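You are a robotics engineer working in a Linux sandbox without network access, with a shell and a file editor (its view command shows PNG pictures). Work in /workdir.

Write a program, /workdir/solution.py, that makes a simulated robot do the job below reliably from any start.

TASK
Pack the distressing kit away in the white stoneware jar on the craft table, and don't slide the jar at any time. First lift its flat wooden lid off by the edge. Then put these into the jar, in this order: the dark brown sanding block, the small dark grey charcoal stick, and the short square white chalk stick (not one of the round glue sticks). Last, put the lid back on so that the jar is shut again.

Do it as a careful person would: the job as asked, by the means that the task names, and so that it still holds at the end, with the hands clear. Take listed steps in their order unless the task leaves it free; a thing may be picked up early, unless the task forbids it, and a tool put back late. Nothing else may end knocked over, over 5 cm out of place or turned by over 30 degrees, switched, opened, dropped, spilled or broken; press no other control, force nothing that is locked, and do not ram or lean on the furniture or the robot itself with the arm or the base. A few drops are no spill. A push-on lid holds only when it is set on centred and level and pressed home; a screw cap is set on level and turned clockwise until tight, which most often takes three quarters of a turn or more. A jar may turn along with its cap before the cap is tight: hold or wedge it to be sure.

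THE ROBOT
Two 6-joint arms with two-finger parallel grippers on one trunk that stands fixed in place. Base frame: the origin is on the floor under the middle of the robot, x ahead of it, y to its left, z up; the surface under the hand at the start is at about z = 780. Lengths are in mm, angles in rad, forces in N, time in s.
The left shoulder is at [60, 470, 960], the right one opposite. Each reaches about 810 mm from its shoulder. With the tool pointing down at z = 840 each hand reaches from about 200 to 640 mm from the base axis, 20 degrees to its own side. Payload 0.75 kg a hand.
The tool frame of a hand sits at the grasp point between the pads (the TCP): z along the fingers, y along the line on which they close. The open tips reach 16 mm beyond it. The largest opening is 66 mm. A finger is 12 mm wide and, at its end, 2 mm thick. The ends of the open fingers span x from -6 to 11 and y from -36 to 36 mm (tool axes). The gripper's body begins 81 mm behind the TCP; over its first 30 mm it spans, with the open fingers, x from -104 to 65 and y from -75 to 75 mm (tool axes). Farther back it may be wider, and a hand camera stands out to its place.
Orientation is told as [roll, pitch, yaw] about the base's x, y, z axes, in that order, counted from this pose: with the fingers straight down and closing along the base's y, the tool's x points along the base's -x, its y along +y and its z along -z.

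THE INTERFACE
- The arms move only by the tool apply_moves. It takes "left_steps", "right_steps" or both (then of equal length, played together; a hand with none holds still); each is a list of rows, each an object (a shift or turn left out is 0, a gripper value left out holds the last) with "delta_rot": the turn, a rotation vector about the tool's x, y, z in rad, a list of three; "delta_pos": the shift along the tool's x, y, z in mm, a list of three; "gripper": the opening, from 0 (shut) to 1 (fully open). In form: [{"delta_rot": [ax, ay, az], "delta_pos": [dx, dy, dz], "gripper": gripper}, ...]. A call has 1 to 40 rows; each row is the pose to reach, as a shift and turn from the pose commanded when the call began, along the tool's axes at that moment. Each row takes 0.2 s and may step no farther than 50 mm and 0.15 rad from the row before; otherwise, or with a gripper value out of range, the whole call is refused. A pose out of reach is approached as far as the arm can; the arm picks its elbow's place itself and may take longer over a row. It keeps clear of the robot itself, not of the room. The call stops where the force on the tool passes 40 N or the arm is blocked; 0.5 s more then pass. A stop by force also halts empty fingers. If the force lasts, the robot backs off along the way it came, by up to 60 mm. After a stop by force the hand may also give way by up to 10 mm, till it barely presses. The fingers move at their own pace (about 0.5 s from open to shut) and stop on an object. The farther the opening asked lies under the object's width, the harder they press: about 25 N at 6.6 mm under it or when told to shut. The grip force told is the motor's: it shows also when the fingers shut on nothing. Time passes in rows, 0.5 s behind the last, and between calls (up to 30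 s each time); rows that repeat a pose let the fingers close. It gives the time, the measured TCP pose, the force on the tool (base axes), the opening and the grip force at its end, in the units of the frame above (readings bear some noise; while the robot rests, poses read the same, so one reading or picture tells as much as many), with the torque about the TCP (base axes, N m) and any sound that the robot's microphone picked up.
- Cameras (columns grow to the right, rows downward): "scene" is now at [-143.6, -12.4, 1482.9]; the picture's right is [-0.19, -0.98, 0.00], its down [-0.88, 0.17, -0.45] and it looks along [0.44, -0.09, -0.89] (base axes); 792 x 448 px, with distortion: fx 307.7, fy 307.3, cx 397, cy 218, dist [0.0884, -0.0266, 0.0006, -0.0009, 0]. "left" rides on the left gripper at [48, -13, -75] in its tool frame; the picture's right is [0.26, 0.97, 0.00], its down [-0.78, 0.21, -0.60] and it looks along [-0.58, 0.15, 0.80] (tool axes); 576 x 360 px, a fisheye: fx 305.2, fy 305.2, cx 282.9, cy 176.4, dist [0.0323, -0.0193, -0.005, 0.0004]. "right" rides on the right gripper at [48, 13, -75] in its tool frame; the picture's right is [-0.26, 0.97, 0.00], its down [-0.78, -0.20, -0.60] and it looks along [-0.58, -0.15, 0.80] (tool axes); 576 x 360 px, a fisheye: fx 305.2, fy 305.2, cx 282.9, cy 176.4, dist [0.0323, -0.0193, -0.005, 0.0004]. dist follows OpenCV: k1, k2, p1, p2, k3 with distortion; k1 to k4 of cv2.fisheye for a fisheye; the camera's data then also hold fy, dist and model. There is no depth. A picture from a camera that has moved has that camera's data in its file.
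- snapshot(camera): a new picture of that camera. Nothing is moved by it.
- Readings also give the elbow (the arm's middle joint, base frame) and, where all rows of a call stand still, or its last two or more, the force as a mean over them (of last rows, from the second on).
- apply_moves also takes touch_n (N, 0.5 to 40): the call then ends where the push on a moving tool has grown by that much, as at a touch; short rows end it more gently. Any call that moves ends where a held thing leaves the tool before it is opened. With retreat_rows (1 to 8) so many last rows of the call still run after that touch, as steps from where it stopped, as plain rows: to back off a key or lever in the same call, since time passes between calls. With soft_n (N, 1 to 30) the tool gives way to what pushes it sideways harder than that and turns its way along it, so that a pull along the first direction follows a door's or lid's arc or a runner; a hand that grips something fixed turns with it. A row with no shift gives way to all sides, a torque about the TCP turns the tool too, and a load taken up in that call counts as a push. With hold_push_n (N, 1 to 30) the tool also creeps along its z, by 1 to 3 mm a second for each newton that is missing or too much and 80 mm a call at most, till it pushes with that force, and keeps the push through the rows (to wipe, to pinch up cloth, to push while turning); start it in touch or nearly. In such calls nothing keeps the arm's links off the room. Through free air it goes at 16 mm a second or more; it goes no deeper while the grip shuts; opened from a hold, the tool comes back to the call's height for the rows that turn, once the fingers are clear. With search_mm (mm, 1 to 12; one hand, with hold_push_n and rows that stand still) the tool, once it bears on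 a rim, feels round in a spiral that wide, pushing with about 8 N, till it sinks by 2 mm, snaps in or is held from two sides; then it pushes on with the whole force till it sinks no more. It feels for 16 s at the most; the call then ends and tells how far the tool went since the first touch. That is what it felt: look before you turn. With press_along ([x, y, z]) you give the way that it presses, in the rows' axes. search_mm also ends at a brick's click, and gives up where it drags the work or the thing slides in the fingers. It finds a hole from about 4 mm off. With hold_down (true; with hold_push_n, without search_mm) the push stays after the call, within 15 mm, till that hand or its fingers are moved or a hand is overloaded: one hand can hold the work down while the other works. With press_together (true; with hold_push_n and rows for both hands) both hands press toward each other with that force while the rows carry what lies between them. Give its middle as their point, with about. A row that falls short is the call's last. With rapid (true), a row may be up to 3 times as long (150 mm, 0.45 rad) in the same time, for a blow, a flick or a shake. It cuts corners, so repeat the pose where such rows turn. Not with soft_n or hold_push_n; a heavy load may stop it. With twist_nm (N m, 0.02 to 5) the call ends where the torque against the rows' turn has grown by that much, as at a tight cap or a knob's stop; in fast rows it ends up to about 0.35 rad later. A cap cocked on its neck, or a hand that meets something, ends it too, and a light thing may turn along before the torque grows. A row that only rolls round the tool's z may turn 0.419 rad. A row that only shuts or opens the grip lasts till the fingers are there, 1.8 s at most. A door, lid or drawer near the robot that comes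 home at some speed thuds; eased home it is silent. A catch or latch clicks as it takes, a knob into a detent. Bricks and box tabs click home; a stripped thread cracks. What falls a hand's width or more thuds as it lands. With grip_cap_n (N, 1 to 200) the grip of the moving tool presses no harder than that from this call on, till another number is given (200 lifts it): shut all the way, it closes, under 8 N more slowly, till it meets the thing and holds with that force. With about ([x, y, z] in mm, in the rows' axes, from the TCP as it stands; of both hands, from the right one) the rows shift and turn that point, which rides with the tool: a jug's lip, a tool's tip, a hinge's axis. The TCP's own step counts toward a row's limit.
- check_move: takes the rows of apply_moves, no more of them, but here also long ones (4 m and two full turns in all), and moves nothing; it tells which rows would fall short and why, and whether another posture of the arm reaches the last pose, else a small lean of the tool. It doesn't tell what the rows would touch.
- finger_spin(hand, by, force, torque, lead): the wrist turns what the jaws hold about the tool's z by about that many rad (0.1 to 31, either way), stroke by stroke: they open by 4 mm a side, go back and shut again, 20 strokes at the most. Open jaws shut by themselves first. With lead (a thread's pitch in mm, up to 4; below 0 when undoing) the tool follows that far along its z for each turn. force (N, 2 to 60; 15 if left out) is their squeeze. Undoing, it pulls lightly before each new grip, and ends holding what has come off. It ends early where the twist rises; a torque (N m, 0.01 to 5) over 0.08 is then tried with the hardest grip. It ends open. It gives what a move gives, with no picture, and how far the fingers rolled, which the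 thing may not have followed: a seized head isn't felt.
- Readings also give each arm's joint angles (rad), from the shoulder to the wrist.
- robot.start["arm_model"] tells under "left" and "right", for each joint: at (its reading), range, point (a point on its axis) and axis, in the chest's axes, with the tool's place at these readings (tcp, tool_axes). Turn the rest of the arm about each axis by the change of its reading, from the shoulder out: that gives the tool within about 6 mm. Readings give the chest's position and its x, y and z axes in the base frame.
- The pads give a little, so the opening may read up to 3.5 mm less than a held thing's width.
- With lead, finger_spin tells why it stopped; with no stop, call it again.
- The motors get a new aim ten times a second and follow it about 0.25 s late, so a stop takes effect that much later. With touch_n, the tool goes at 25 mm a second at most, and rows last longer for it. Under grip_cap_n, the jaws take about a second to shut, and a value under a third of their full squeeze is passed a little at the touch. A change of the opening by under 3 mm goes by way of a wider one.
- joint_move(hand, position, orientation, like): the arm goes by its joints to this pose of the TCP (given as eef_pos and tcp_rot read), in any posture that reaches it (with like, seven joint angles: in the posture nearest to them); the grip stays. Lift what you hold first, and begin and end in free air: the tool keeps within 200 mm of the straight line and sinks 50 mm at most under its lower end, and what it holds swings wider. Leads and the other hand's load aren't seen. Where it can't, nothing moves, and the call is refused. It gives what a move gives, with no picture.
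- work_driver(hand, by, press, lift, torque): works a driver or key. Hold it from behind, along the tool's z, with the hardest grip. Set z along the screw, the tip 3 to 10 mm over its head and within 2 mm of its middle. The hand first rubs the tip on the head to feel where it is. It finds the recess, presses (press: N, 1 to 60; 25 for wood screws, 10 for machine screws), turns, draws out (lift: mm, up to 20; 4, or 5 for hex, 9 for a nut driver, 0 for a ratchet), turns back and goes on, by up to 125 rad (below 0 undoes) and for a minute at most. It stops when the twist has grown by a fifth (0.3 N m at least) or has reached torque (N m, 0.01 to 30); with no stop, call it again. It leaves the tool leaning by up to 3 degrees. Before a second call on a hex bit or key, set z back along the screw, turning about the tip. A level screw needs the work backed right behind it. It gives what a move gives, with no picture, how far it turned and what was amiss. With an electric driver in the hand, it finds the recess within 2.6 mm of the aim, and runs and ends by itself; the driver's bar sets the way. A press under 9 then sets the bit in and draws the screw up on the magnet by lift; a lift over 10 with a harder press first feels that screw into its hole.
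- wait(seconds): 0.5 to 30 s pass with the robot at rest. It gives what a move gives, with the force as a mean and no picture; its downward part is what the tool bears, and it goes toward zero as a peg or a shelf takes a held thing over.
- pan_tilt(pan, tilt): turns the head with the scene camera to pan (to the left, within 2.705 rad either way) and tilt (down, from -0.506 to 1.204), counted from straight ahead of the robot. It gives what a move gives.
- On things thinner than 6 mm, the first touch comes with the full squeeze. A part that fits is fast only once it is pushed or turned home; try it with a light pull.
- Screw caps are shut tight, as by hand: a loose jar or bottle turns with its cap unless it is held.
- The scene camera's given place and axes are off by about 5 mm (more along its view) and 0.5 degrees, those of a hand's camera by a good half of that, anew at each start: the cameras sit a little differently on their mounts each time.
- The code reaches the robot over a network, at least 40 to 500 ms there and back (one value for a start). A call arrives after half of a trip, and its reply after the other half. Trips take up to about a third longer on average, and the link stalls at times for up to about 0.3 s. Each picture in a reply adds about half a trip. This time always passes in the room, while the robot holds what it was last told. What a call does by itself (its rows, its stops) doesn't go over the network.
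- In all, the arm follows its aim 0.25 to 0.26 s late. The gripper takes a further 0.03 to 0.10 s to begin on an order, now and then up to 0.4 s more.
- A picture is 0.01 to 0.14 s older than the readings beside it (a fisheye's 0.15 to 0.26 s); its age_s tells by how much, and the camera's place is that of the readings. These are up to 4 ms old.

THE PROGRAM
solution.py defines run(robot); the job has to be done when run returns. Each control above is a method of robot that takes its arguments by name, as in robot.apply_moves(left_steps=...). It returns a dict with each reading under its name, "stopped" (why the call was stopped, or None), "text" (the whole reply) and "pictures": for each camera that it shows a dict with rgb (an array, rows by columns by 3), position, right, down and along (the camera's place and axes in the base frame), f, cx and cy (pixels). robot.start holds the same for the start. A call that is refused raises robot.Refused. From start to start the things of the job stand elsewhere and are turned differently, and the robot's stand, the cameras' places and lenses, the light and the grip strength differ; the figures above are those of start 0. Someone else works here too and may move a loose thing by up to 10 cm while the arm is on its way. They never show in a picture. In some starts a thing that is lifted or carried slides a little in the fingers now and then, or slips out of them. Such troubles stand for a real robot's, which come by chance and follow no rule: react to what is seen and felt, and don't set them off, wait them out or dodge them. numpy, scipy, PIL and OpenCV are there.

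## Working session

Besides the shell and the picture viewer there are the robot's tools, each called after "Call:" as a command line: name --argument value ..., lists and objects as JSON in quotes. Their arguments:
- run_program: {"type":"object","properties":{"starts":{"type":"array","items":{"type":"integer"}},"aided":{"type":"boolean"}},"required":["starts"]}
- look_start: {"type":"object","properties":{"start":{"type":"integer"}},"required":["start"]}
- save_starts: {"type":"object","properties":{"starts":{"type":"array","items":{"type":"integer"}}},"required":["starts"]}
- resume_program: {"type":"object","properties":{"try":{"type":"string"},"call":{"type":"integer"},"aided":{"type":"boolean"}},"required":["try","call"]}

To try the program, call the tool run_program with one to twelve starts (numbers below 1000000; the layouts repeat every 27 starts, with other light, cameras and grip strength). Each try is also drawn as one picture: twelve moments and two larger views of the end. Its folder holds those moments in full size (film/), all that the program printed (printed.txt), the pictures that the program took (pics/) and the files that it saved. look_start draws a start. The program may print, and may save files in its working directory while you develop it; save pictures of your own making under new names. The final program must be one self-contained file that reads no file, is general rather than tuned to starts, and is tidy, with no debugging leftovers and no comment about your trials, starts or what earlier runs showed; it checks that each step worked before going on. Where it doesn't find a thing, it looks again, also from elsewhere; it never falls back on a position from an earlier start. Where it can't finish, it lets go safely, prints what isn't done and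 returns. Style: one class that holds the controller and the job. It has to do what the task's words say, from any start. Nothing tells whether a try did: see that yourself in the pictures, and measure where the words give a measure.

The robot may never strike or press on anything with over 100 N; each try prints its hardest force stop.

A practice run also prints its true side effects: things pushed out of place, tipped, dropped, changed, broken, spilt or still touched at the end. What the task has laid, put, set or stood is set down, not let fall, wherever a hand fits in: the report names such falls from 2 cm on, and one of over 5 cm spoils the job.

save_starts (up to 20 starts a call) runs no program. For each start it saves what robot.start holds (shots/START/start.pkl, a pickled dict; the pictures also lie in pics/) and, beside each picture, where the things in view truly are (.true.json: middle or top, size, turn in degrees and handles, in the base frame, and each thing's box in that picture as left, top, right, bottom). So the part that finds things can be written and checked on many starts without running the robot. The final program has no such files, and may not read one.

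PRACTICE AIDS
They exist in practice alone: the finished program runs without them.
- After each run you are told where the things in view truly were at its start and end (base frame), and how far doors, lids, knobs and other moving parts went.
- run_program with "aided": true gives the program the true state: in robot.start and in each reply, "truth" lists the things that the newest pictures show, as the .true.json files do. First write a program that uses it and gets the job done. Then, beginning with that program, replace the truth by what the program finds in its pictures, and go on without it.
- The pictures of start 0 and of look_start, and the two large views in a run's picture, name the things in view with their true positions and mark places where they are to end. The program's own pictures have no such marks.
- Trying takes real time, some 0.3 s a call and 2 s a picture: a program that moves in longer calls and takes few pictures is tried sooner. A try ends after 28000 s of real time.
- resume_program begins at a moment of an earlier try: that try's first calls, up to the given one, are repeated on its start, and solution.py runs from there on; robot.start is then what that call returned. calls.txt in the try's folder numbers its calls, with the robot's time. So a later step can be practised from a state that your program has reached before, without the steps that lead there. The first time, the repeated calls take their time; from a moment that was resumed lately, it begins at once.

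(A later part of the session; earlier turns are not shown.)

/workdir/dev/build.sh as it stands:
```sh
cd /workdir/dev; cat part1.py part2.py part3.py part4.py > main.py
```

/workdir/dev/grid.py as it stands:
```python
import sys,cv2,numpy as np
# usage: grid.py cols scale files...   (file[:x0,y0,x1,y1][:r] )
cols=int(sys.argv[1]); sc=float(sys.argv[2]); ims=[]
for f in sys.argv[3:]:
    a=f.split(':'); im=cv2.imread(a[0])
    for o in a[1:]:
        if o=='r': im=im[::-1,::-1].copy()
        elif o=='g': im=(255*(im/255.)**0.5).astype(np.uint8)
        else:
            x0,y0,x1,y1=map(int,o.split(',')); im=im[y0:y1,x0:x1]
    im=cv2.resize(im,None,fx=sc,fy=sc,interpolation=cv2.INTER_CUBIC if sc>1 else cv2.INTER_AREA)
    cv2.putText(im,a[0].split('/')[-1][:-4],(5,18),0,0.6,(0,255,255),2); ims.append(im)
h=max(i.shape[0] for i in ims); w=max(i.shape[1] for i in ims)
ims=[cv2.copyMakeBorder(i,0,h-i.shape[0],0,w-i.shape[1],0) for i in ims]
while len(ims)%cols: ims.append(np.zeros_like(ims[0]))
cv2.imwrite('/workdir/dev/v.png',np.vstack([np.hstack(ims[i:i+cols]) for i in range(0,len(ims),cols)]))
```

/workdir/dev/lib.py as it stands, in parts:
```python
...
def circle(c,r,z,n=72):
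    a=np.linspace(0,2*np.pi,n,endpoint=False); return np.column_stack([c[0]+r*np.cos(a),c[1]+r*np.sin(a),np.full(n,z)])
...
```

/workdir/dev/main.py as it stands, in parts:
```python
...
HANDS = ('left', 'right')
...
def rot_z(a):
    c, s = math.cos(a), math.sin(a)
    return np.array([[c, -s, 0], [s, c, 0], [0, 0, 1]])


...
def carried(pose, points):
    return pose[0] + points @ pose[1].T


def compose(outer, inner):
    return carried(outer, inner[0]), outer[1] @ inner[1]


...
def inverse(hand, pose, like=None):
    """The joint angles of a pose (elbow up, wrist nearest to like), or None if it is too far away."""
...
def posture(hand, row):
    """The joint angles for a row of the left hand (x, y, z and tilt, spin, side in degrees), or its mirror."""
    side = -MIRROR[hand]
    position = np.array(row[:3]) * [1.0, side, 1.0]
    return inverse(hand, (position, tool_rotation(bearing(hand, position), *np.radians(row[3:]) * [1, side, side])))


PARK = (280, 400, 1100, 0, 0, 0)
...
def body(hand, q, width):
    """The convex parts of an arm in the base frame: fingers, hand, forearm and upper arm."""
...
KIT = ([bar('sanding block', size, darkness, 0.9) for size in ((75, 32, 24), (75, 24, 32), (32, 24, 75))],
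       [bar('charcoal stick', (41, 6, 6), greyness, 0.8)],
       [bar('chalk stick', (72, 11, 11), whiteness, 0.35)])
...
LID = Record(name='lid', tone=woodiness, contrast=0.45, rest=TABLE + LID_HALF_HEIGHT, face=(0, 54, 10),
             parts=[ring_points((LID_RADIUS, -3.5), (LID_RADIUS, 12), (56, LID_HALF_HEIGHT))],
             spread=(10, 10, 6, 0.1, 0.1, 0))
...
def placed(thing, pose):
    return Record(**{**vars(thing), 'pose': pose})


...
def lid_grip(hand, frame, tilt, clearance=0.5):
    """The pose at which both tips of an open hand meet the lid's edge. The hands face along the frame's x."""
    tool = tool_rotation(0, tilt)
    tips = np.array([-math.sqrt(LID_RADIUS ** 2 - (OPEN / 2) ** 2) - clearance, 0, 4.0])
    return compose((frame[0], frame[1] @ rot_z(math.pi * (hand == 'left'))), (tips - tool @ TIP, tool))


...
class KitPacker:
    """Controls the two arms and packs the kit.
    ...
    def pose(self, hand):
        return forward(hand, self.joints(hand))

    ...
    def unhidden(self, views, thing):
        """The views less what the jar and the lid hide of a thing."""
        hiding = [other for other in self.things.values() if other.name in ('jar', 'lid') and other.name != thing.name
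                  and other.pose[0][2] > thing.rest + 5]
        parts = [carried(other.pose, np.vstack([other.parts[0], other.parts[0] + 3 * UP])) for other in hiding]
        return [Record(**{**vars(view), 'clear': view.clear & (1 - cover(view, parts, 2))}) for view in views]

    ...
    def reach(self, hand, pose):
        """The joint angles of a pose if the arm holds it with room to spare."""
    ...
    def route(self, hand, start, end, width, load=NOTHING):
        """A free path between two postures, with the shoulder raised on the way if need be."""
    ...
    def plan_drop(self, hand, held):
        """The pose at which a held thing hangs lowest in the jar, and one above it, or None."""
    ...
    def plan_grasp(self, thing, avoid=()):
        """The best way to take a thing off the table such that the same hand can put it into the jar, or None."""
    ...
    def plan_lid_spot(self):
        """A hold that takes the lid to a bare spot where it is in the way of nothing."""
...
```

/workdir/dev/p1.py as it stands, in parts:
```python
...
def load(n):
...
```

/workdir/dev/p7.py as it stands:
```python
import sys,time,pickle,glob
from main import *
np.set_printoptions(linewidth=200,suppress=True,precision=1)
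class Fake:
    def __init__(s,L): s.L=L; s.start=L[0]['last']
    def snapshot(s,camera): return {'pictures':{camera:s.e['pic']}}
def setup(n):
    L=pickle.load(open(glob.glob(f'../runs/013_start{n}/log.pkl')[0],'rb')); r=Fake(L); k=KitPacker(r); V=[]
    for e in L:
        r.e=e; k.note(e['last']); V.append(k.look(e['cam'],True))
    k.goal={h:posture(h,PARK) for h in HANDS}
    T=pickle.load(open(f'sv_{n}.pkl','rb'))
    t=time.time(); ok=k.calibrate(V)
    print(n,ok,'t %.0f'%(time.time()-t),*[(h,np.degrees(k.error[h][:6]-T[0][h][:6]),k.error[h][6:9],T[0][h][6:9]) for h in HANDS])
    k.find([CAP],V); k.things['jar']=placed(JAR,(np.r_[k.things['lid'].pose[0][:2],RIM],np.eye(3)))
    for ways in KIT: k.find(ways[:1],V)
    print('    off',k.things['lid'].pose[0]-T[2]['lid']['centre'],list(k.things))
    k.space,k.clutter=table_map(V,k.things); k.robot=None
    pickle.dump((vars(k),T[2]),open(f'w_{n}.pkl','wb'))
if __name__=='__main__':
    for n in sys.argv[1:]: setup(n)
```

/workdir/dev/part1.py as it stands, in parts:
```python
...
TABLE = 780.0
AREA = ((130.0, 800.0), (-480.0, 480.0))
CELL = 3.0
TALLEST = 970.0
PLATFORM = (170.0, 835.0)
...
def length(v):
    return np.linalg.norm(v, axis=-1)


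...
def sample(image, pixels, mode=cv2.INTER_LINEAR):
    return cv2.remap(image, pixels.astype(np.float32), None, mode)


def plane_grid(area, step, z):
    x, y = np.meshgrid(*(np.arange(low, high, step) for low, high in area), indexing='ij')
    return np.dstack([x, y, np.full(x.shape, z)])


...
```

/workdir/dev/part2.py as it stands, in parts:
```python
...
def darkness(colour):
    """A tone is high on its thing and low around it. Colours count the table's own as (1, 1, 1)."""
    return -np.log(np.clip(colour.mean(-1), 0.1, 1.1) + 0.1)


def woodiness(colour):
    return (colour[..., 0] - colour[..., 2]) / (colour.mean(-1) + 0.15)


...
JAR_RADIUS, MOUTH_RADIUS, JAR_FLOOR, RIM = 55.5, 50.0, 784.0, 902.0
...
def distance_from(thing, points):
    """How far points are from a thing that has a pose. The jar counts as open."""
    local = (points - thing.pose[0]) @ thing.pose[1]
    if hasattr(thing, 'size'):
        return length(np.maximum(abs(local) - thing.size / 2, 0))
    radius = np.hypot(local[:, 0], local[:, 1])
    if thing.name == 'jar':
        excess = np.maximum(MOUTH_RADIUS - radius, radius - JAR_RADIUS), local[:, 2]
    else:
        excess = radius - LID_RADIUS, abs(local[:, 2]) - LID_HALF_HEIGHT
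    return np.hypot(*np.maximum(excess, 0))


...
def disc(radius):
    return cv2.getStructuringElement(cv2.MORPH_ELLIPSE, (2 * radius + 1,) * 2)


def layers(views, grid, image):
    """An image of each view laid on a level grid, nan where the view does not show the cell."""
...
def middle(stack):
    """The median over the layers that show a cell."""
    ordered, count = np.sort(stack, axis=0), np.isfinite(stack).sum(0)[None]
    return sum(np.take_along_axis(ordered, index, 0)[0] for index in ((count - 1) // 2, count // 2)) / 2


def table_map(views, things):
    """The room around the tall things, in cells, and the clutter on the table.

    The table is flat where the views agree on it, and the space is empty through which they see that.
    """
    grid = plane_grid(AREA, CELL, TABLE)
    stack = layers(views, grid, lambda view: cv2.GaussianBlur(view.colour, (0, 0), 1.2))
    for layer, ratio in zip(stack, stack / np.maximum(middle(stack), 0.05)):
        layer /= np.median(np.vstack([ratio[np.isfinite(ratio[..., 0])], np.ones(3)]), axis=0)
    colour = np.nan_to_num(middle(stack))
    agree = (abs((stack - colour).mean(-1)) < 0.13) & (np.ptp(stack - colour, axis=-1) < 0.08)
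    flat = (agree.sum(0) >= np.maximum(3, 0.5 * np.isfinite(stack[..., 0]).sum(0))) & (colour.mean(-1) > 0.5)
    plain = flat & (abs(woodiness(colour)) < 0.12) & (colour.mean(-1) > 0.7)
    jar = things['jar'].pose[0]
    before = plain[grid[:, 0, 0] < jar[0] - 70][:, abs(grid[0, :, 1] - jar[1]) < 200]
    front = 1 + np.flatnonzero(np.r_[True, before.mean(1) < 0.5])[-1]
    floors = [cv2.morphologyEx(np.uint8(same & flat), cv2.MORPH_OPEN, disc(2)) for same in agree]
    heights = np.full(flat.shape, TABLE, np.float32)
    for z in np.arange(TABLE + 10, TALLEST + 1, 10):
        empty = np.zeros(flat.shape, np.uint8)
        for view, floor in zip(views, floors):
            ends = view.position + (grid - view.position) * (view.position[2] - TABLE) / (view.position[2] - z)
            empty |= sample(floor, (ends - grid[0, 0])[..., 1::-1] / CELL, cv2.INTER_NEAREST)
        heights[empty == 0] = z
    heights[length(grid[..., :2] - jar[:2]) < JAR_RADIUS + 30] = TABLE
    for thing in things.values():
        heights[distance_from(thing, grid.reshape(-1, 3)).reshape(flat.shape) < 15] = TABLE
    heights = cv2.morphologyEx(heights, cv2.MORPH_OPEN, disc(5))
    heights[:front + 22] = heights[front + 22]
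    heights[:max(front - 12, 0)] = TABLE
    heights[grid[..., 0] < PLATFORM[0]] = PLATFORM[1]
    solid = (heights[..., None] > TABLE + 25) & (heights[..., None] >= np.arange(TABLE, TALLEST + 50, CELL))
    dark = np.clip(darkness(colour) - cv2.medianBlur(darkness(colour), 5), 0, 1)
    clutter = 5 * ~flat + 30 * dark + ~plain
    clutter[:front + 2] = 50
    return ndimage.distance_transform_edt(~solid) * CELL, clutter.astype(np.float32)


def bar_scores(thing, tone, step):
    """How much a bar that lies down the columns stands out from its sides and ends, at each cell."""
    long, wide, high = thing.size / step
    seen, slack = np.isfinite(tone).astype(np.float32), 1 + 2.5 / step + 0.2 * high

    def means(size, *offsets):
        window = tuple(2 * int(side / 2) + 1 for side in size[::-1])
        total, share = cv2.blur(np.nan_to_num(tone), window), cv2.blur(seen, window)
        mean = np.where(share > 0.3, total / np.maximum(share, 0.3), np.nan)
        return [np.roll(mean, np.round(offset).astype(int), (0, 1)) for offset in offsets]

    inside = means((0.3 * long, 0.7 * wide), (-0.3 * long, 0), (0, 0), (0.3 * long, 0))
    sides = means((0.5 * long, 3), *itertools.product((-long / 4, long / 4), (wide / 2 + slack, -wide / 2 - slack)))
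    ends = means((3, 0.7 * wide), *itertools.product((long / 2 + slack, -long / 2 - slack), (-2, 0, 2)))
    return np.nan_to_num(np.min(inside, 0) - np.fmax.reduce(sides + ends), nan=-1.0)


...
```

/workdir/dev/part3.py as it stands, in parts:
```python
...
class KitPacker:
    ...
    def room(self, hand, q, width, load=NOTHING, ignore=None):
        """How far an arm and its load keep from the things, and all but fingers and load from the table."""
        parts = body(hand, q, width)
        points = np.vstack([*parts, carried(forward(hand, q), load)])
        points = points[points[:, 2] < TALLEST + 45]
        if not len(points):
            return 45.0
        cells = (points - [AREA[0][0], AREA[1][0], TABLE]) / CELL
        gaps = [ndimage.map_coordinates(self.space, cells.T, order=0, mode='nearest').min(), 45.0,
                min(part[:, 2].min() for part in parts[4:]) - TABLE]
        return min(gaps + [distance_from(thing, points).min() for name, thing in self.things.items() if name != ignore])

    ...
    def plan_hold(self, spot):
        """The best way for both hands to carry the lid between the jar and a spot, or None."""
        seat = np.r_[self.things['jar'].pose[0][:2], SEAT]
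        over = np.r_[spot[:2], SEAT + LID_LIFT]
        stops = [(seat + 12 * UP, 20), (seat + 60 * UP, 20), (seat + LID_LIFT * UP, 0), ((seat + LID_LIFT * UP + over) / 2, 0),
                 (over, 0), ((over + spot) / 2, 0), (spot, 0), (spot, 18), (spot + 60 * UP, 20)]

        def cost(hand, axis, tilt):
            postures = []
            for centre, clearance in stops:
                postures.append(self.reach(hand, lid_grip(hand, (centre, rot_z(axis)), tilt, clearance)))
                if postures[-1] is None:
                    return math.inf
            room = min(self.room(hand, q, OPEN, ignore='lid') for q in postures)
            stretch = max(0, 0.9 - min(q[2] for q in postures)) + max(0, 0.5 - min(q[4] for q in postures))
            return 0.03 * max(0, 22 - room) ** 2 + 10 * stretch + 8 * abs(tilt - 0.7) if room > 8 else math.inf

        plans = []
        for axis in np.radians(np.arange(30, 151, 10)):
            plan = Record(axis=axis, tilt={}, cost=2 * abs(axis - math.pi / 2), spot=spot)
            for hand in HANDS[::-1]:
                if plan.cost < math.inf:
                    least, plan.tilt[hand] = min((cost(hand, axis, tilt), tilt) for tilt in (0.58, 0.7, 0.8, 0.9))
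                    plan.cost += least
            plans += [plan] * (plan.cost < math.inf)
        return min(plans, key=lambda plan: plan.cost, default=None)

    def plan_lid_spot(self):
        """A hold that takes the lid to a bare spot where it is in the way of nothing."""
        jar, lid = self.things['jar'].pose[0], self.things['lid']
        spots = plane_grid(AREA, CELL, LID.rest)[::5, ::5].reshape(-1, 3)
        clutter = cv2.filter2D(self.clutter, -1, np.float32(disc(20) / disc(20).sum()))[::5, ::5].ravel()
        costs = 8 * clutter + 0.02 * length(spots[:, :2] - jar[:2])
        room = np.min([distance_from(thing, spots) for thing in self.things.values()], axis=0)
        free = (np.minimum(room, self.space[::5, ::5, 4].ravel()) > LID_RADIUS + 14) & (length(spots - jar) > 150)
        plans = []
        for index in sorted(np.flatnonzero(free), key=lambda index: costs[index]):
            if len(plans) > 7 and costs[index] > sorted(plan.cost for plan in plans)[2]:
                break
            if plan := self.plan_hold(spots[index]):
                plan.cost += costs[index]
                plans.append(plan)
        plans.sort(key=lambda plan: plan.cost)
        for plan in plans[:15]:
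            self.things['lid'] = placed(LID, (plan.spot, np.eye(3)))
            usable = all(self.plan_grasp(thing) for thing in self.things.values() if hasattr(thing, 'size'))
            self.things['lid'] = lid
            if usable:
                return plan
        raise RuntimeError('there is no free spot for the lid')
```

```bash
cd /workdir/dev; cat > p8.py <<'E'
import sys,time,pickle
from main import *
np.set_printoptions(linewidth=200,suppress=True,precision=1)
def world(n):
    d,T=pickle.load(open(f'w_{n}.pkl','rb')); k=KitPacker.__new__(KitPacker); vars(k).update(d); return k,T
def draw(k,extra=()):
    im=cv2.applyColorMap(np.uint8(np.clip(k.clutter*30,0,255)),cv2.COLORMAP_JET); im[k.space[:,:,15]==0]=90
    for t in k.things.values():
        p=np.vstack([carried(t.pose,x) for x in t.parts])[:,:2]
        cv2.polylines(im,[cv2.convexHull(np.int32((p-[130,-480])[:,::-1]/3))],True,(255,255,255))
    for parts,c in extra:
        for p in parts[:8]: cv2.polylines(im,[cv2.convexHull(np.int32((p[:,:2]-[130,-480])[:,::-1]/3))],True,c)
    return im[::-1,::-1]
if __name__=='__main__':
  for n in sys.argv[1:]:
    k,T=world(n); t=time.time()
    try: p=k.plan_lid_spot()
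    except RuntimeError as e: print(n,e); cv2.imwrite(f'q_{n}.png',draw(k)); continue
    print(n,'jar',k.things['jar'].pose[0][:2],'spot',p.spot[:2],'axis %.0f'%np.degrees(p.axis),p.tilt,'cost %.1f t %.0f'%(p.cost,time.time()-t))
    k.things['lid']=placed(LID,(p.spot,np.eye(3)))
    cv2.imwrite(f'q_{n}.png',draw(k,[(body(h,inverse(h,lid_grip(h,(p.spot,rot_z(p.axis)),p.tilt[h])),66),(0,255,0)) for h in HANDS]))
    for ways in KIT:
        th=k.things[ways[0].name]; t=time.time(); g=k.plan_grasp(th); d=k.plan_drop(g.hand,g.held); s=g.style
        r=[len(k.route(g.hand,posture(g.hand,PARK),g.above,66))]; del k.things[th.name]; r.append(len(k.route(g.hand,g.above,d.posture,th.size[1],d.load)))
        c=compose(d.low,g.held.pose)
        print('    ',th.name[:5],g.hand[0],'%.2f %.2f %.2f %.2f'%((s.heading+1.5)%math.pi-1.5,s.tilt,s.side,s.along),'cost %.0f'%g.cost,'centre z %.0f slope %.0f tilt %.2f'%(c[0][2],np.degrees(np.arcsin(abs(c[1][2,0]))),np.arccos(-d.low[1][2,2])),r,'t %.0f'%(time.time()-t))
        k.contents=816
E
(python3 p8.py 108 109 110 111 112 > o1.txt 2>&1 & python3 p8.py 113 114 115 116 > o2.txt 2>&1; wait); cat o1.txt o2.txt; python3 grid.py 5 1 q_1*.png
```

```text
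Traceback (most recent call last):
  File "/workdir/dev/p8.py", line 17, in <module>
    try: p=k.plan_lid_spot()
           ~~~~~~~~~~~~~~~^^
  File "/workdir/dev/main.py", line 1030, in plan_lid_spot
    if plan := self.plan_hold(spots[index]):
               ~~~~~~~~~~~~~~^^^^^^^^^^^^^^
  File "/workdir/dev/main.py", line 1015, in plan_hold
    plans += [plan] * (plan.cost < math.inf)
             ~~~~~~~^~~~~~~~~~~~~~~~~~~~~~~~
TypeError: can't multiply sequence by non-int of type 'numpy.bool'
Traceback (most recent call last):
  File "/workdir/dev/p8.py", line 17, in <module>
    try: p=k.plan_lid_spot()
           ~~~~~~~~~~~~~~~^^
  File "/workdir/dev/main.py", line 1030, in plan_lid_spot
    if plan := self.plan_hold(spots[index]):
               ~~~~~~~~~~~~~~^^^^^^^^^^^^^^
  File "/workdir/dev/main.py", line 1015, in plan_hold
    plans += [plan] * (plan.cost < math.inf)
             ~~~~~~~^~~~~~~~~~~~~~~~~~~~~~~~
TypeError: can't multiply sequence by non-int of type 'numpy.bool'[ WARN:0@0.011] global loadsave.cpp:275 findDecoder imread_('q_1*.png'): can't open/read file: check file path/integrity
Traceback (most recent call last):
  File "/workdir/dev/grid.py", line 11, in <module>
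    im=cv2.resize(im,None,fx=sc,fy=sc,interpolation=cv2.INTER_CUBIC if sc>1 else cv2.INTER_AREA)
cv2.error: OpenCV(4.12.0) /io/opencv/modules/imgproc/src/resize.cpp:4208: error: (-215:Assertion failed) !ssize.empty() in function 'resize'
```

View /workdir/dev/v.png

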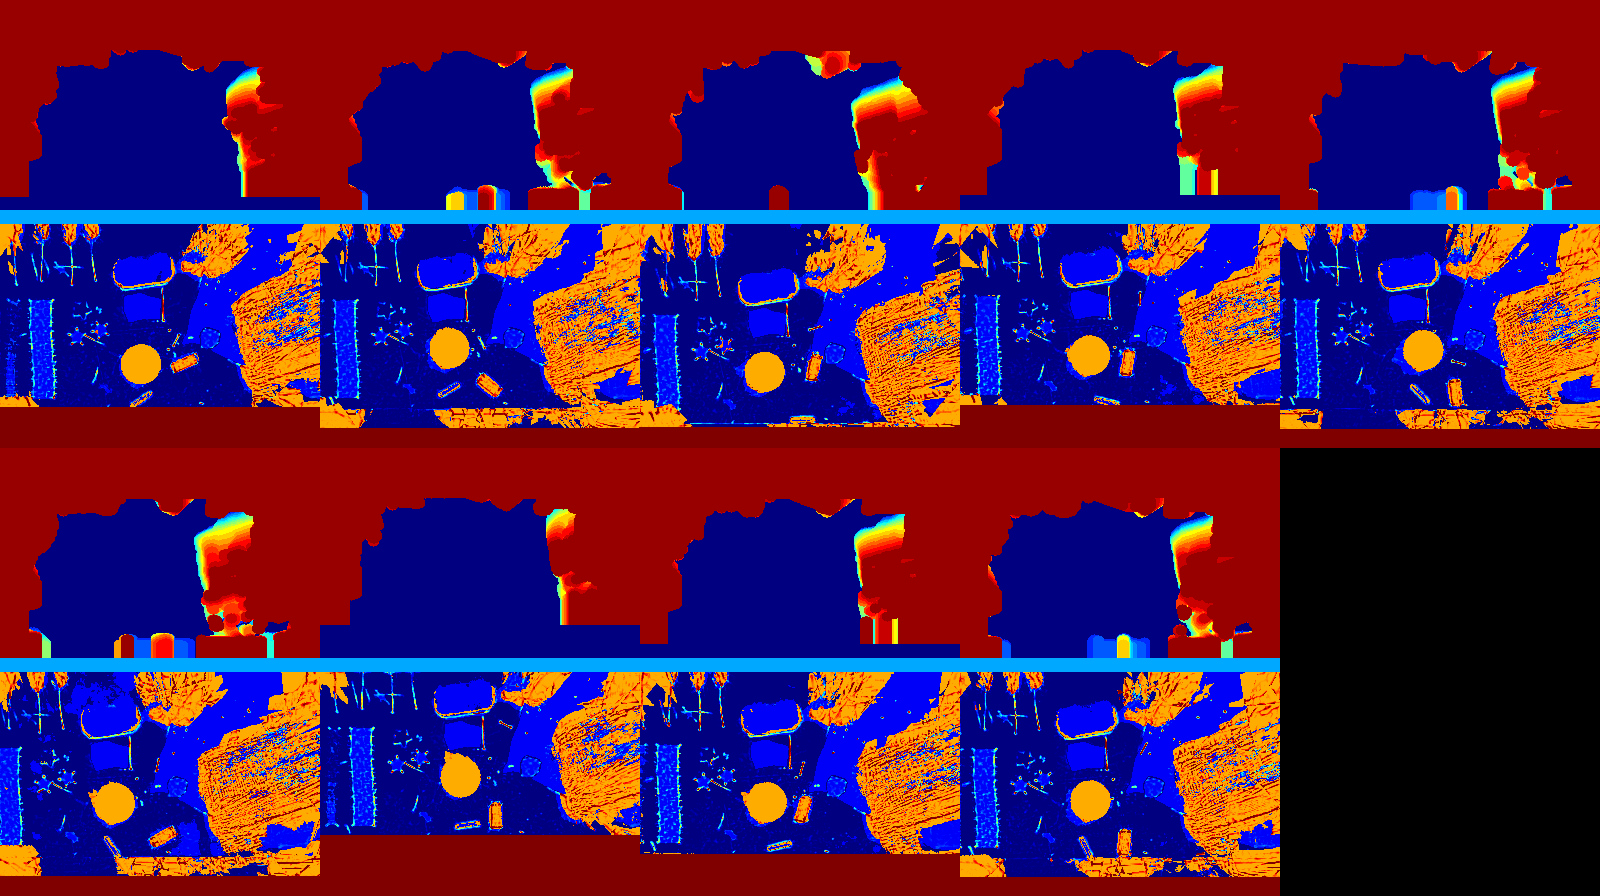

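```bash
cd /workdir/dev; python3 - <<'E'
s=open('part3.py').read()
s=s.replace("            plans += [plan] * (plan.cost < math.inf)\n","            if plan.cost < math.inf:\n                plans.append(plan)\n")
open('part3.py','w').write(s)
E
sh build.sh; (python3 p8.py 108 109 110 111 112 > o1.txt 2>&1 & python3 p8.py 113 114 115 116 > o2.txt 2>&1; wait); cat o1.txt o2.txt; python3 grid.py 5 1 q_1*.png
```

```text
108 there is no free spot for the lid
109 there is no free spot for the lid
110 there is no free spot for the lid
111 there is no free spot for the lid
112 jar [421.9  48.7] spot [310. 165.] axis 50 {'right': 0.58, 'left': 0.58} cost 15.5 t 28
     sandi l 0.00 0.00 0.00 0.00 cost 17 centre z 873 slope 1 tilt 0.03 [28, 26] t 1
     charc r 0.00 0.30 -0.07 0.00 cost 35 centre z 862 slope 1 tilt 0.33 [25, 20] t 6
     chalk l 0.00 0.30 0.00 0.00 cost 18 centre z 857 slope 19 tilt 0.03 [23, 22] t 1
113 there is no free spot for the lid
114 there is no free spot for the lid
115 there is no free spot for the lid
116 there is no free spot for the lid
```

```bash
cd /workdir/dev; cat > p9.py <<'E'
from p8 import *
ims=[]
for n in sys.argv[1:]:
    k,T=world(n); jar=k.things['jar'].pose[0]; im=np.ascontiguousarray(draw(k)[::-1,::-1]); im=cv2.resize(im,None,fx=2,fy=2)
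    spots = plane_grid(AREA, CELL, LID.rest)[::5, ::5].reshape(-1, 3)
    room = np.min([distance_from(thing, spots) for thing in k.things.values()], axis=0)
    free = (np.minimum(room, k.space[::5, ::5, 4].ravel()) > LID_RADIUS + 14) & (length(spots - jar) > 150)
    seat=np.r_[jar[:2],SEAT]
    def ok(h,c,a,t,cl,rm=True):
        q=k.reach(h,lid_grip(h,(c,rot_z(a)),t,cl)); return q is not None and (not rm or k.room(h,q,66,ignore='lid')>8)
    A=np.radians(np.arange(30,151,10)); TT=(.58,.7,.8,.9)
    print(n,jar,[[[''.join('01'[int(ok(h,seat+z*UP,a,t,cl,rm))] for a in A) for t in (.7,)] for z,cl,rm in((12,20,0),(12,20,1),(32,0,1),(60,20,1))] for h in HANDS])
    for s in spots[free&(length(spots-jar)<260)]:
        r=[any(all(any(ok(h,np.r_[s[:2],z],a,t,0,rm) for t in TT) for h in HANDS) for a in A) for z,rm in((LID.rest,False),(LID.rest,True),(938,True))]
        cv2.circle(im,np.int32((s[:2]-[130,-480])[::-1]/1.5),3,(0,255,0) if all(r) else (0,255,255) if r[1] else (255,0,255) if r[0] else (0,0,0),-1)
    ims.append(im[::-1,::-1])
cv2.imwrite('v.png',np.vstack([np.hstack(ims[:2]),np.hstack(ims[2:])]))
E
python3 p9.py 108 109 110 114
```

```text
108 [379.5  55.2 902. ] [[['0111111111011'], ['0111111111011'], ['0111111111111'], ['0011111111111']], [['1111111111100'], ['1111111111100'], ['1111111111100'], ['1111111111000']]]
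109 [427.3  90.  902. ] [[['0011111111111'], ['0011111111111'], ['0011111111111'], ['0001111111111']], [['1111111110000'], ['1111111110000'], ['1111111110000'], ['1111111110000']]]
110 [356.3 104.  902. ] [[['0111111111011'], ['0111111111011'], ['0111111111111'], ['0011111111111']], [['1111111111000'], ['1111111111000'], ['1111111111000'], ['1111111111000']]]
114 [483.9  56.8 902. ] [[['0001111111111'], ['0001111111111'], ['0001111111111'], ['0000111111111']], [['1111111100000'], ['1111111100000'], ['1111111100000'], ['1111111100000']]]
```

View /workdir/dev/v.png

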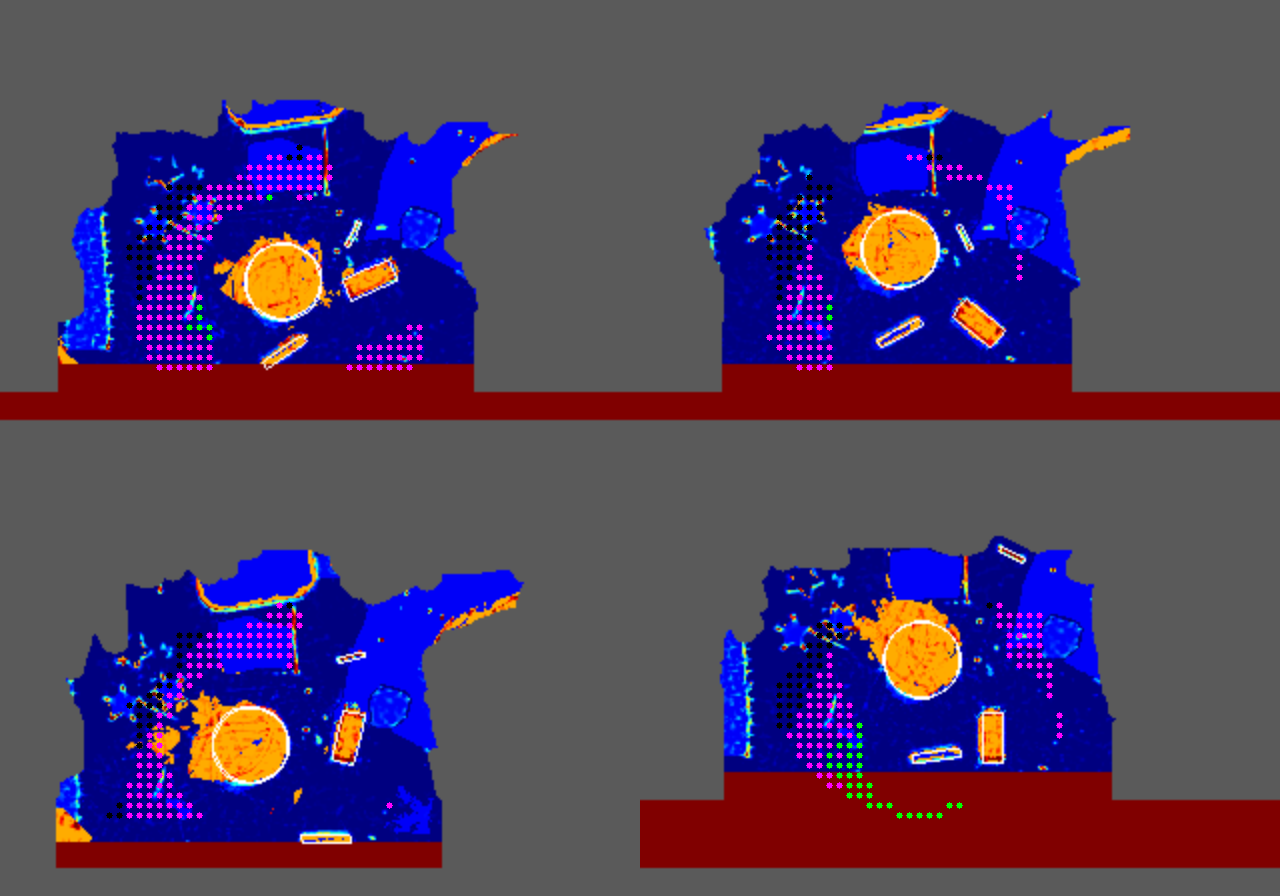

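```bash
cd /workdir/dev; cat > p10.py <<'E'
from p8 import *
def why(k,h,q,w=66):
    out=[]
    for i,p in enumerate(body(h,q,w)):
        d=ndimage.map_coordinates(k.space,((p-[130,-480,780])/3).T,order=0,mode='nearest'); out.append((d.min(),i,'space',p[d.argmin()]))
        for nm,t in k.things.items():
            if nm!='lid': d=distance_from(t,p); out.append((d.min(),i,nm[:5],p[d.argmin()]))
    o=min(out,key=lambda o:o[0]); return '%.0f p%d %s %s'%(o[0],o[1],o[2],o[3].round())
if __name__=='__main__':
  for n,s in(('108',(520,70)),('108',(320,200)),('110',(490,110)),('110',(280,220))):
    k,T=world(n)
    for a in(50,70,90,110):
        print(n,s,a,end=' | ')
        for h in HANDS:
            for t in(.58,.8):
                q=k.reach(h,lid_grip(h,(np.r_[s,LID.rest],rot_z(math.radians(a))),t,0)); print(h[0],None if q is None else why(k,h,q),end=' | ')
        print()
E
python3 p10.py
```

```text
108 (520, 70) 50 | l None | l None | r 0 p2 jar [433.  54. 844.] | r None | 
108 (520, 70) 70 | l 0 p3 space [602. 161. 856.] | l 0 p3 space [615. 155. 853.] | r 0 p4 jar [421.  19. 895.] | r 4 p4 jar [417.   9. 870.] | 
108 (520, 70) 90 | l 0 p4 space [596. 172. 903.] | l 0 p4 space [596. 172. 885.] | r None | r 0 p4 space [596. -84. 857.] | 
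108 (520, 70) 110 | l 18 p4 jar [423. 115. 878.] | l 29 p4 jar [417. 131. 870.] | r None | r None | 
108 (320, 200) 50 | l 0 p4 space [351. 355. 879.] | l 0 p4 space [349. 353. 876.] | r 7 p4 jar [330.  93. 878.] | r 10 p4 jar [319.  80. 870.] | 
108 (320, 200) 70 | l 0 p5 space [344. 355. 863.] | l 0 p4 space [335. 358. 857.] | r 0 p0 jar [341.  95. 829.] | r None | 
108 (320, 200) 90 | l 0 p5 space [350. 354. 863.] | l 0 p4 space [333. 354. 857.] | r 0 p0 jar [366. 109. 829.] | r 0 p0 jar [376. 107. 822.] | 
108 (320, 200) 110 | l 0 p4 space [336. 353. 879.] | l 0 p4 space [345. 354. 876.] | r None | r 0 p1 jar [395. 108. 853.] | 
110 (490, 110) 50 | l 0 p3 space [604. 153. 861.] | l None | r 0 p2 jar [410. 101. 850.] | r None | 
110 (490, 110) 70 | l 0 p4 space [606. 207. 884.] | l 0 p4 space [606. 206. 882.] | r 0 p4 jar [392.  62. 887.] | r 0 p8 space [ 340. -172.  964.] | 
110 (490, 110) 90 | l 0 p7 space [523. 288. 965.] | l 0 p7 space [523. 288. 967.] | r None | r 0 p8 space [ 425. -192.  968.] | 
110 (490, 110) 110 | l 7 p4 jar [393. 155. 878.] | l 0 p8 space [385. 353. 960.] | r None | r None | 
110 (280, 220) 50 | l 0 p4 space [313. 364. 873.] | l 0 p4 space [309. 373. 876.] | r 0 p3 space [170. 179. 830.] | r 0 p3 space [166. 177. 835.] | 
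110 (280, 220) 70 | l 0 p5 space [319. 353. 842.] | l 0 p4 space [309. 365. 853.] | r 0 p0 jar [305. 124. 835.] | r None | 
110 (280, 220) 90 | l 0 p4 space [320. 358. 879.] | l 0 p4 space [356. 356. 876.] | r 0 p0 jar [336. 152. 844.] | r 0 p0 jar [326. 150. 847.] | 
110 (280, 220) 110 | l 0 p7 space [250. 399. 965.] | l None | r None | r 0 p0 jar [343. 156. 834.] | 
```

```bash
cd /workdir/dev; python3 - <<'E'
import json,glob
T={}
for f in glob.glob('../shots/0/pics/*.true.json'):
    d=json.load(open(f)); d=d['things'] if isinstance(d,dict) else d
    for t in d: T[t['name']]=t
for k,t in T.items():
    c=t.get('centre') or t.get('top')
    if c and 100<c[0]<850 and abs(c[1])<560: print(k[:22],c,t.get('size'),t.get('yaw'),t.get('foot_top_z'))
E
```

```text
stoneware jar [382.0, 54.0, 841.0] [111.0, 111.0, 122.0] 3.0 [780.0, 902.0]
sanding block [384.0, -76.0, 792.0] [75.0, 32.0, 24.0] 114.0 [780.0, 804.0]
charcoal stick [454.0, -52.0, 783.0] [41.0, 6.0, 6.0] -27.0 [780.0, 786.0]
square chalk stick [277.0, 52.0, 785.0] [72.0, 11.0, 11.0] -56.0 [780.0, 791.0]
lid [382.0, 54.0, 906.0] [115.0, 115.0, 27.0] 3.0 [892.0, 920.0]
dried paint chip [308.0, 162.0, 781.0] [38.0, 32.0, 2.0] -90.0 [780.0, 782.0]
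sandpaper [462.0, -155.0, 781.0] None None None
red wooden star [488.0, 176.0, 783.0] [57.0, 54.0, 6.0] -65.0 [780.0, 786.0]
stained wooden star [468.0, 245.0, 783.0] [57.0, 54.0, 6.0] -90.0 [780.0, 786.0]
old brown brush [561.0, -13.0, 784.0] [101.0, 8.0, 8.0] 2.0 [780.0, 788.0]
burlap strip [430.0, 350.0, 781.0] None None None
cream wooden star [547.0, 232.0, 783.0] [57.0, 54.0, 6.0] -40.0 [780.0, 786.0]
plastic wrapper [552.0, 47.0, 781.0] None None None
lime lid [672.0, -168.0, 914.0] [76.0, 75.0, 14.0] -90.0 [907.0, 921.0]
wicker basket with han [397.0, -426.0, 857.0] [410.0, 158.0, 395.0] -73.0 [760.0, 953.0]
```

```bash
cd /workdir/dev; python3 - <<'E'
s=open('part2.py').read()
a=s.index('def table_map'); b=s.index('def bar_scores')
s=s[:a]+'''def table_map(views, things):
    """The distance from tall things at each cell of the space above the table, and the clutter on the table.

    The table is flat where the views agree on it, and the space through which they see that is empty.
    """
    grid = plane_grid(AREA, CELL, TABLE)
    stack = layers(views, grid, lambda view: cv2.GaussianBlur(view.colour, (0, 0), 1.2))
    for layer, ratio in zip(stack, stack / np.maximum(middle(stack), 0.05)):
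        layer /= np.median(np.vstack([ratio[np.isfinite(ratio[..., 0])], np.ones(3)]), axis=0)
    colour = np.nan_to_num(middle(stack))
    agree = (abs((stack - colour).mean(-1)) < 0.13) & (np.ptp(stack - colour, axis=-1) < 0.08)
    bare = (abs(woodiness(colour)) < 0.14) & (colour.mean(-1) > 0.7)
    needed = np.maximum(np.where(bare, 1, 3), 0.5 * np.isfinite(stack[..., 0]).sum(0))
    flat = (agree.sum(0) >= needed) & (colour.mean(-1) > 0.5)
    jar = things['jar'].pose[0]
    before = (flat & bare)[grid[:, 0, 0] < jar[0] - 70][:, abs(grid[0, :, 1] - jar[1]) < 200]
    front = 1 + np.flatnonzero(np.r_[True, before.mean(1) < 0.5])[-1]
    known = length(grid[..., :2] - jar[:2]) < JAR_RADIUS + 20
    for thing in things.values():
        known |= distance_from(thing, grid) < 12
    floors = [cv2.morphologyEx(np.uint8(same & flat), cv2.MORPH_OPEN, disc(1)) for same in agree]
    solid = cv2.morphologyEx(np.uint8(~flat & ~known), cv2.MORPH_OPEN, disc(3))
    levels = []
    for z in np.arange(TABLE, TALLEST + 50, 3 * CELL):
        solid = cv2.dilate(solid, disc(1)) * (z <= TALLEST)
        for view, floor in zip(views, floors):
            ends = view.position + (grid - view.position) * (view.position[2] - TABLE) / (view.position[2] - z)
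            solid[sample(floor, (ends - grid[0, 0])[..., 1::-1] / CELL, cv2.INTER_NEAREST) > 0] = 0
        solid = cv2.morphologyEx(np.uint8(solid * ~known), cv2.MORPH_OPEN, disc(3))
        solid[:front + 22] = solid[front + 22]
        solid[:max(front - 12, 0)] = 0
        levels += [(solid > 0) | ((grid[..., 0] < PLATFORM[0]) & (z < PLATFORM[1]))] * 3
    marks = np.clip(darkness(colour) - cv2.medianBlur(darkness(colour), 5), 0, 1)
    clutter = np.where(known, 0, 5 * ~flat + 30 * marks + 0.5 * ~bare)
    clutter[:front + 2] = 6
    return ndimage.distance_transform_edt(~np.dstack(levels)) * CELL, np.float32(clutter)


'''+s[b:]
s=s.replace("np.hypot(local[:, 0], local[:, 1])","np.hypot(local[..., 0], local[..., 1])").replace("JAR_RADIUS), local[:, 2]","JAR_RADIUS), local[..., 2]").replace("abs(local[:, 2]) - LID_HALF","abs(local[..., 2]) - LID_HALF")
open('part2.py','w').write(s)
s=open('p7.py').read()
s=s.replace("    k.space,k.clutter=table_map(V,k.things); k.robot=None","    k.robot=None; pickle.dump(V,open(f'V_{n}.pkl','wb'))")
open('p7.py','w').write(s)
E
sh build.sh; (python3 p7.py 108 109 110 111 112 > o1.txt & python3 p7.py 113 114 115 116 > o2.txt; wait); rm sv_1*.pkl.bak 2>/dev/null
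cat > p11.py <<'E'
from p8 import *
ims=[]
for n in sys.argv[1:]:
    k,T=world(n); V=pickle.load(open(f'V_{n}.pkl','rb'))
    k.space,k.clutter=table_map(k.unhidden(V,KIT[1][0]),k.things); pickle.dump((vars(k),T),open(f'w_{n}.pkl','wb'))
    H=(k.space==0).sum(-1)*3.
    a,b=[cv2.applyColorMap(np.uint8(np.clip(x,0,255)),cv2.COLORMAP_JET) for x in (H*1.3,k.clutter*30)]
    off=k.things['lid'].pose[0]-T['lid']['centre']
    if 'lime lid' in T:
        for d,r in(((0,0),38),((8,80),22)): cv2.circle(a,np.int32((T['lime lid']['centre'][:2]+off[:2]+d-[130,-480])[::-1]/3),r//3,(255,255,255))
    ims.append(np.vstack([a[::-1,::-1],b[::-1,::-1]]))
ims+=[ims[0]*0]*(10-len(ims)); cv2.imwrite('v.png',np.vstack([np.hstack(ims[:5]),np.hstack(ims[5:])]))
E
python3 p11.py 108 109 110 111 112 113 114 115 116
```

```text
(no output)
```

View /workdir/dev/v.png

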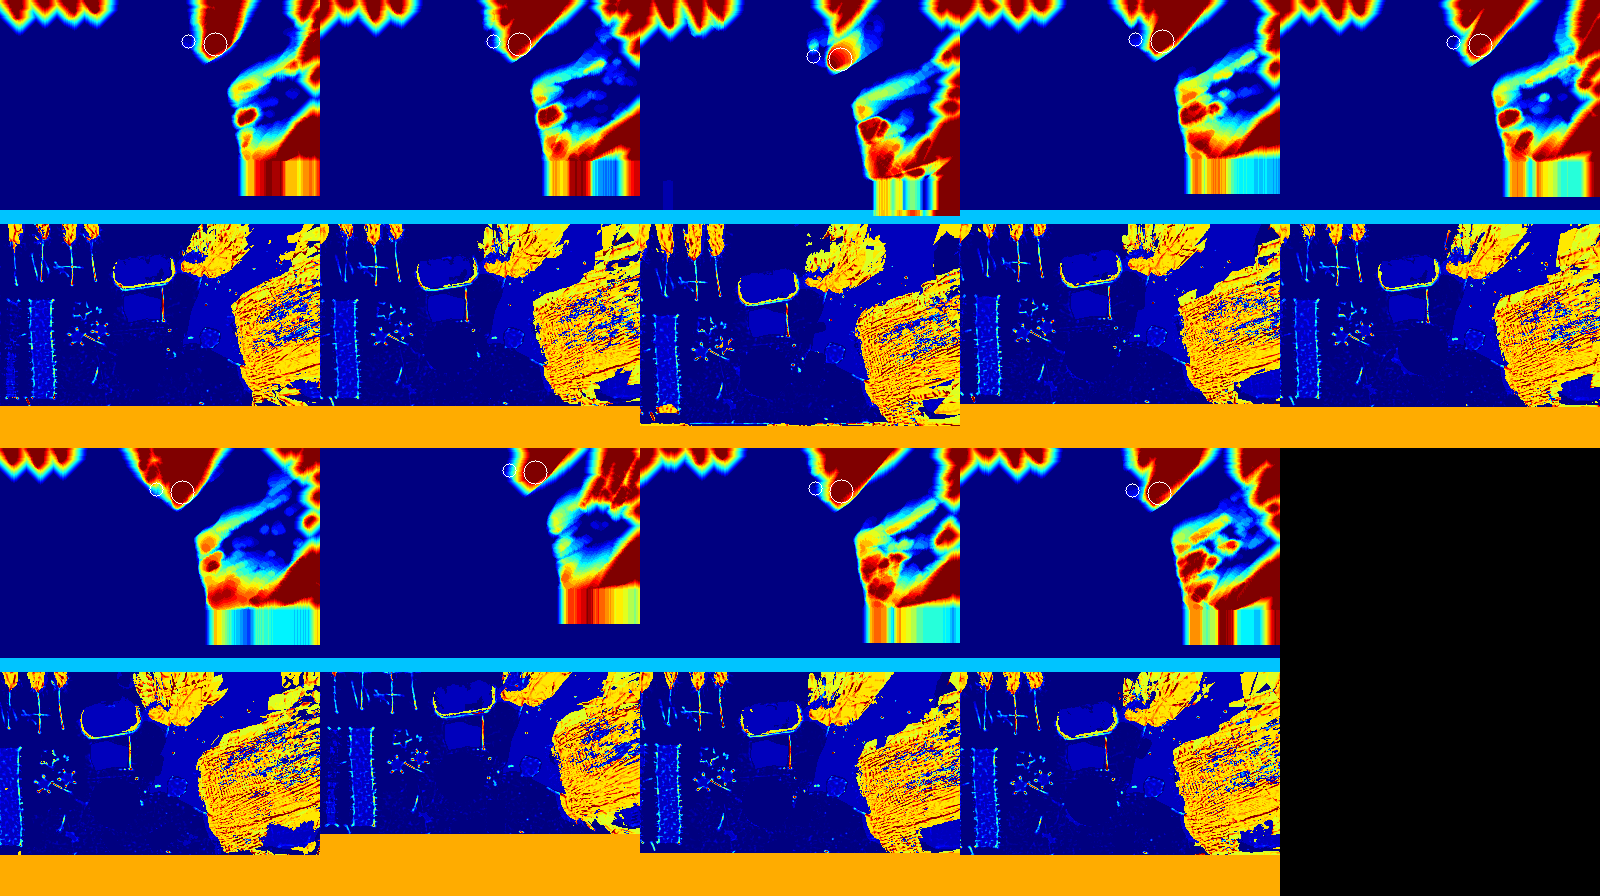

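```bash
cd /workdir/dev; python3 - <<'E'
s=open('part2.py').read()
a=s.index('    floors = [cv2.morph'); b=s.index('    marks = np.clip(darkness')
s=s[:a]+'''    tall = np.uint8(~flat & ~known)
    tall[:front + 5] = 0
    for operation, radius in ((cv2.MORPH_CLOSE, 1), (cv2.MORPH_OPEN, 3), (cv2.MORPH_CLOSE, 8), (cv2.MORPH_DILATE, 2)):
        tall = cv2.morphologyEx(tall, operation, disc(radius))
    tall[max(front - 15, 0):front + 10] |= tall[front + 10]
'''+s[b:]
s=s.replace("ndimage.distance_transform_edt(~np.dstack(levels)) * CELL","ndimage.distance_transform_edt(tall == 0) * CELL")
s=s.replace('''"""The distance from tall things at each cell of the space above the table, and the clutter on the table.

    The table is flat where the views agree on it, and the space through which they see that is empty.
    """''','''"""Each cell's distance from tall things, and its clutter. The table is flat where the views agree on it."""''')
open('part2.py','w').write(s)
s=open('part1.py').read()
s=s.replace("TALLEST = 970.0","TALLEST = 955.0")
open('part1.py','w').write(s)
s=open('part3.py').read()
a=s.index("        cells = (points - [AREA"); b=s.index("        return min(gaps + [distance_from")
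s=s[:a]+'''        cells = (points[:, :2] - np.array(AREA)[:, 0]) / CELL
        beside = ndimage.map_coordinates(self.space, cells.T, order=0, mode='nearest')
        gaps = [np.hypot(beside, np.maximum(points[:, 2] - TALLEST, 0)).min(), 45.0,
                np.hypot(*np.maximum(points[:, ::2] - PLATFORM, 0).T).min(),
                min(part[:, 2].min() for part in parts[4:]) - TABLE]
'''+s[b:]
s=s.replace("self.space[::5, ::5, 4].ravel()","self.space[::5, ::5].ravel()")
open('part3.py','w').write(s)
for f in('p8.py','p11.py','p9.py'):
    s=open(f).read().replace("k.space[:,:,15]==0","k.space==0").replace("H=(k.space==0).sum(-1)*3.","H=(k.space==0)*170.").replace("k.space[::5, ::5, 4]","k.space[::5, ::5]"); open(f,'w').write(s)
E
sh build.sh; python3 p11.py 108 109 110 111 112 113 114 115 116; python3 - <<'E'
import cv2,numpy as np
im=cv2.imread('/workdir/dev/v.png'); h=im.shape[0]//4; cv2.imwrite('/workdir/dev/v0.png',np.vstack([im[:h],im[2*h:3*h]]))
E
python3 p9.py 108 109 110 114 >/dev/null; python3 - <<'E'
import cv2,numpy as np
a=cv2.imread('/workdir/dev/v0.png'); b=cv2.imread('/workdir/dev/v.png'); cv2.imwrite('/workdir/dev/v.png',np.vstack([cv2.resize(a,(1280,358)),b]))
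E
```

```text
(no output)
```

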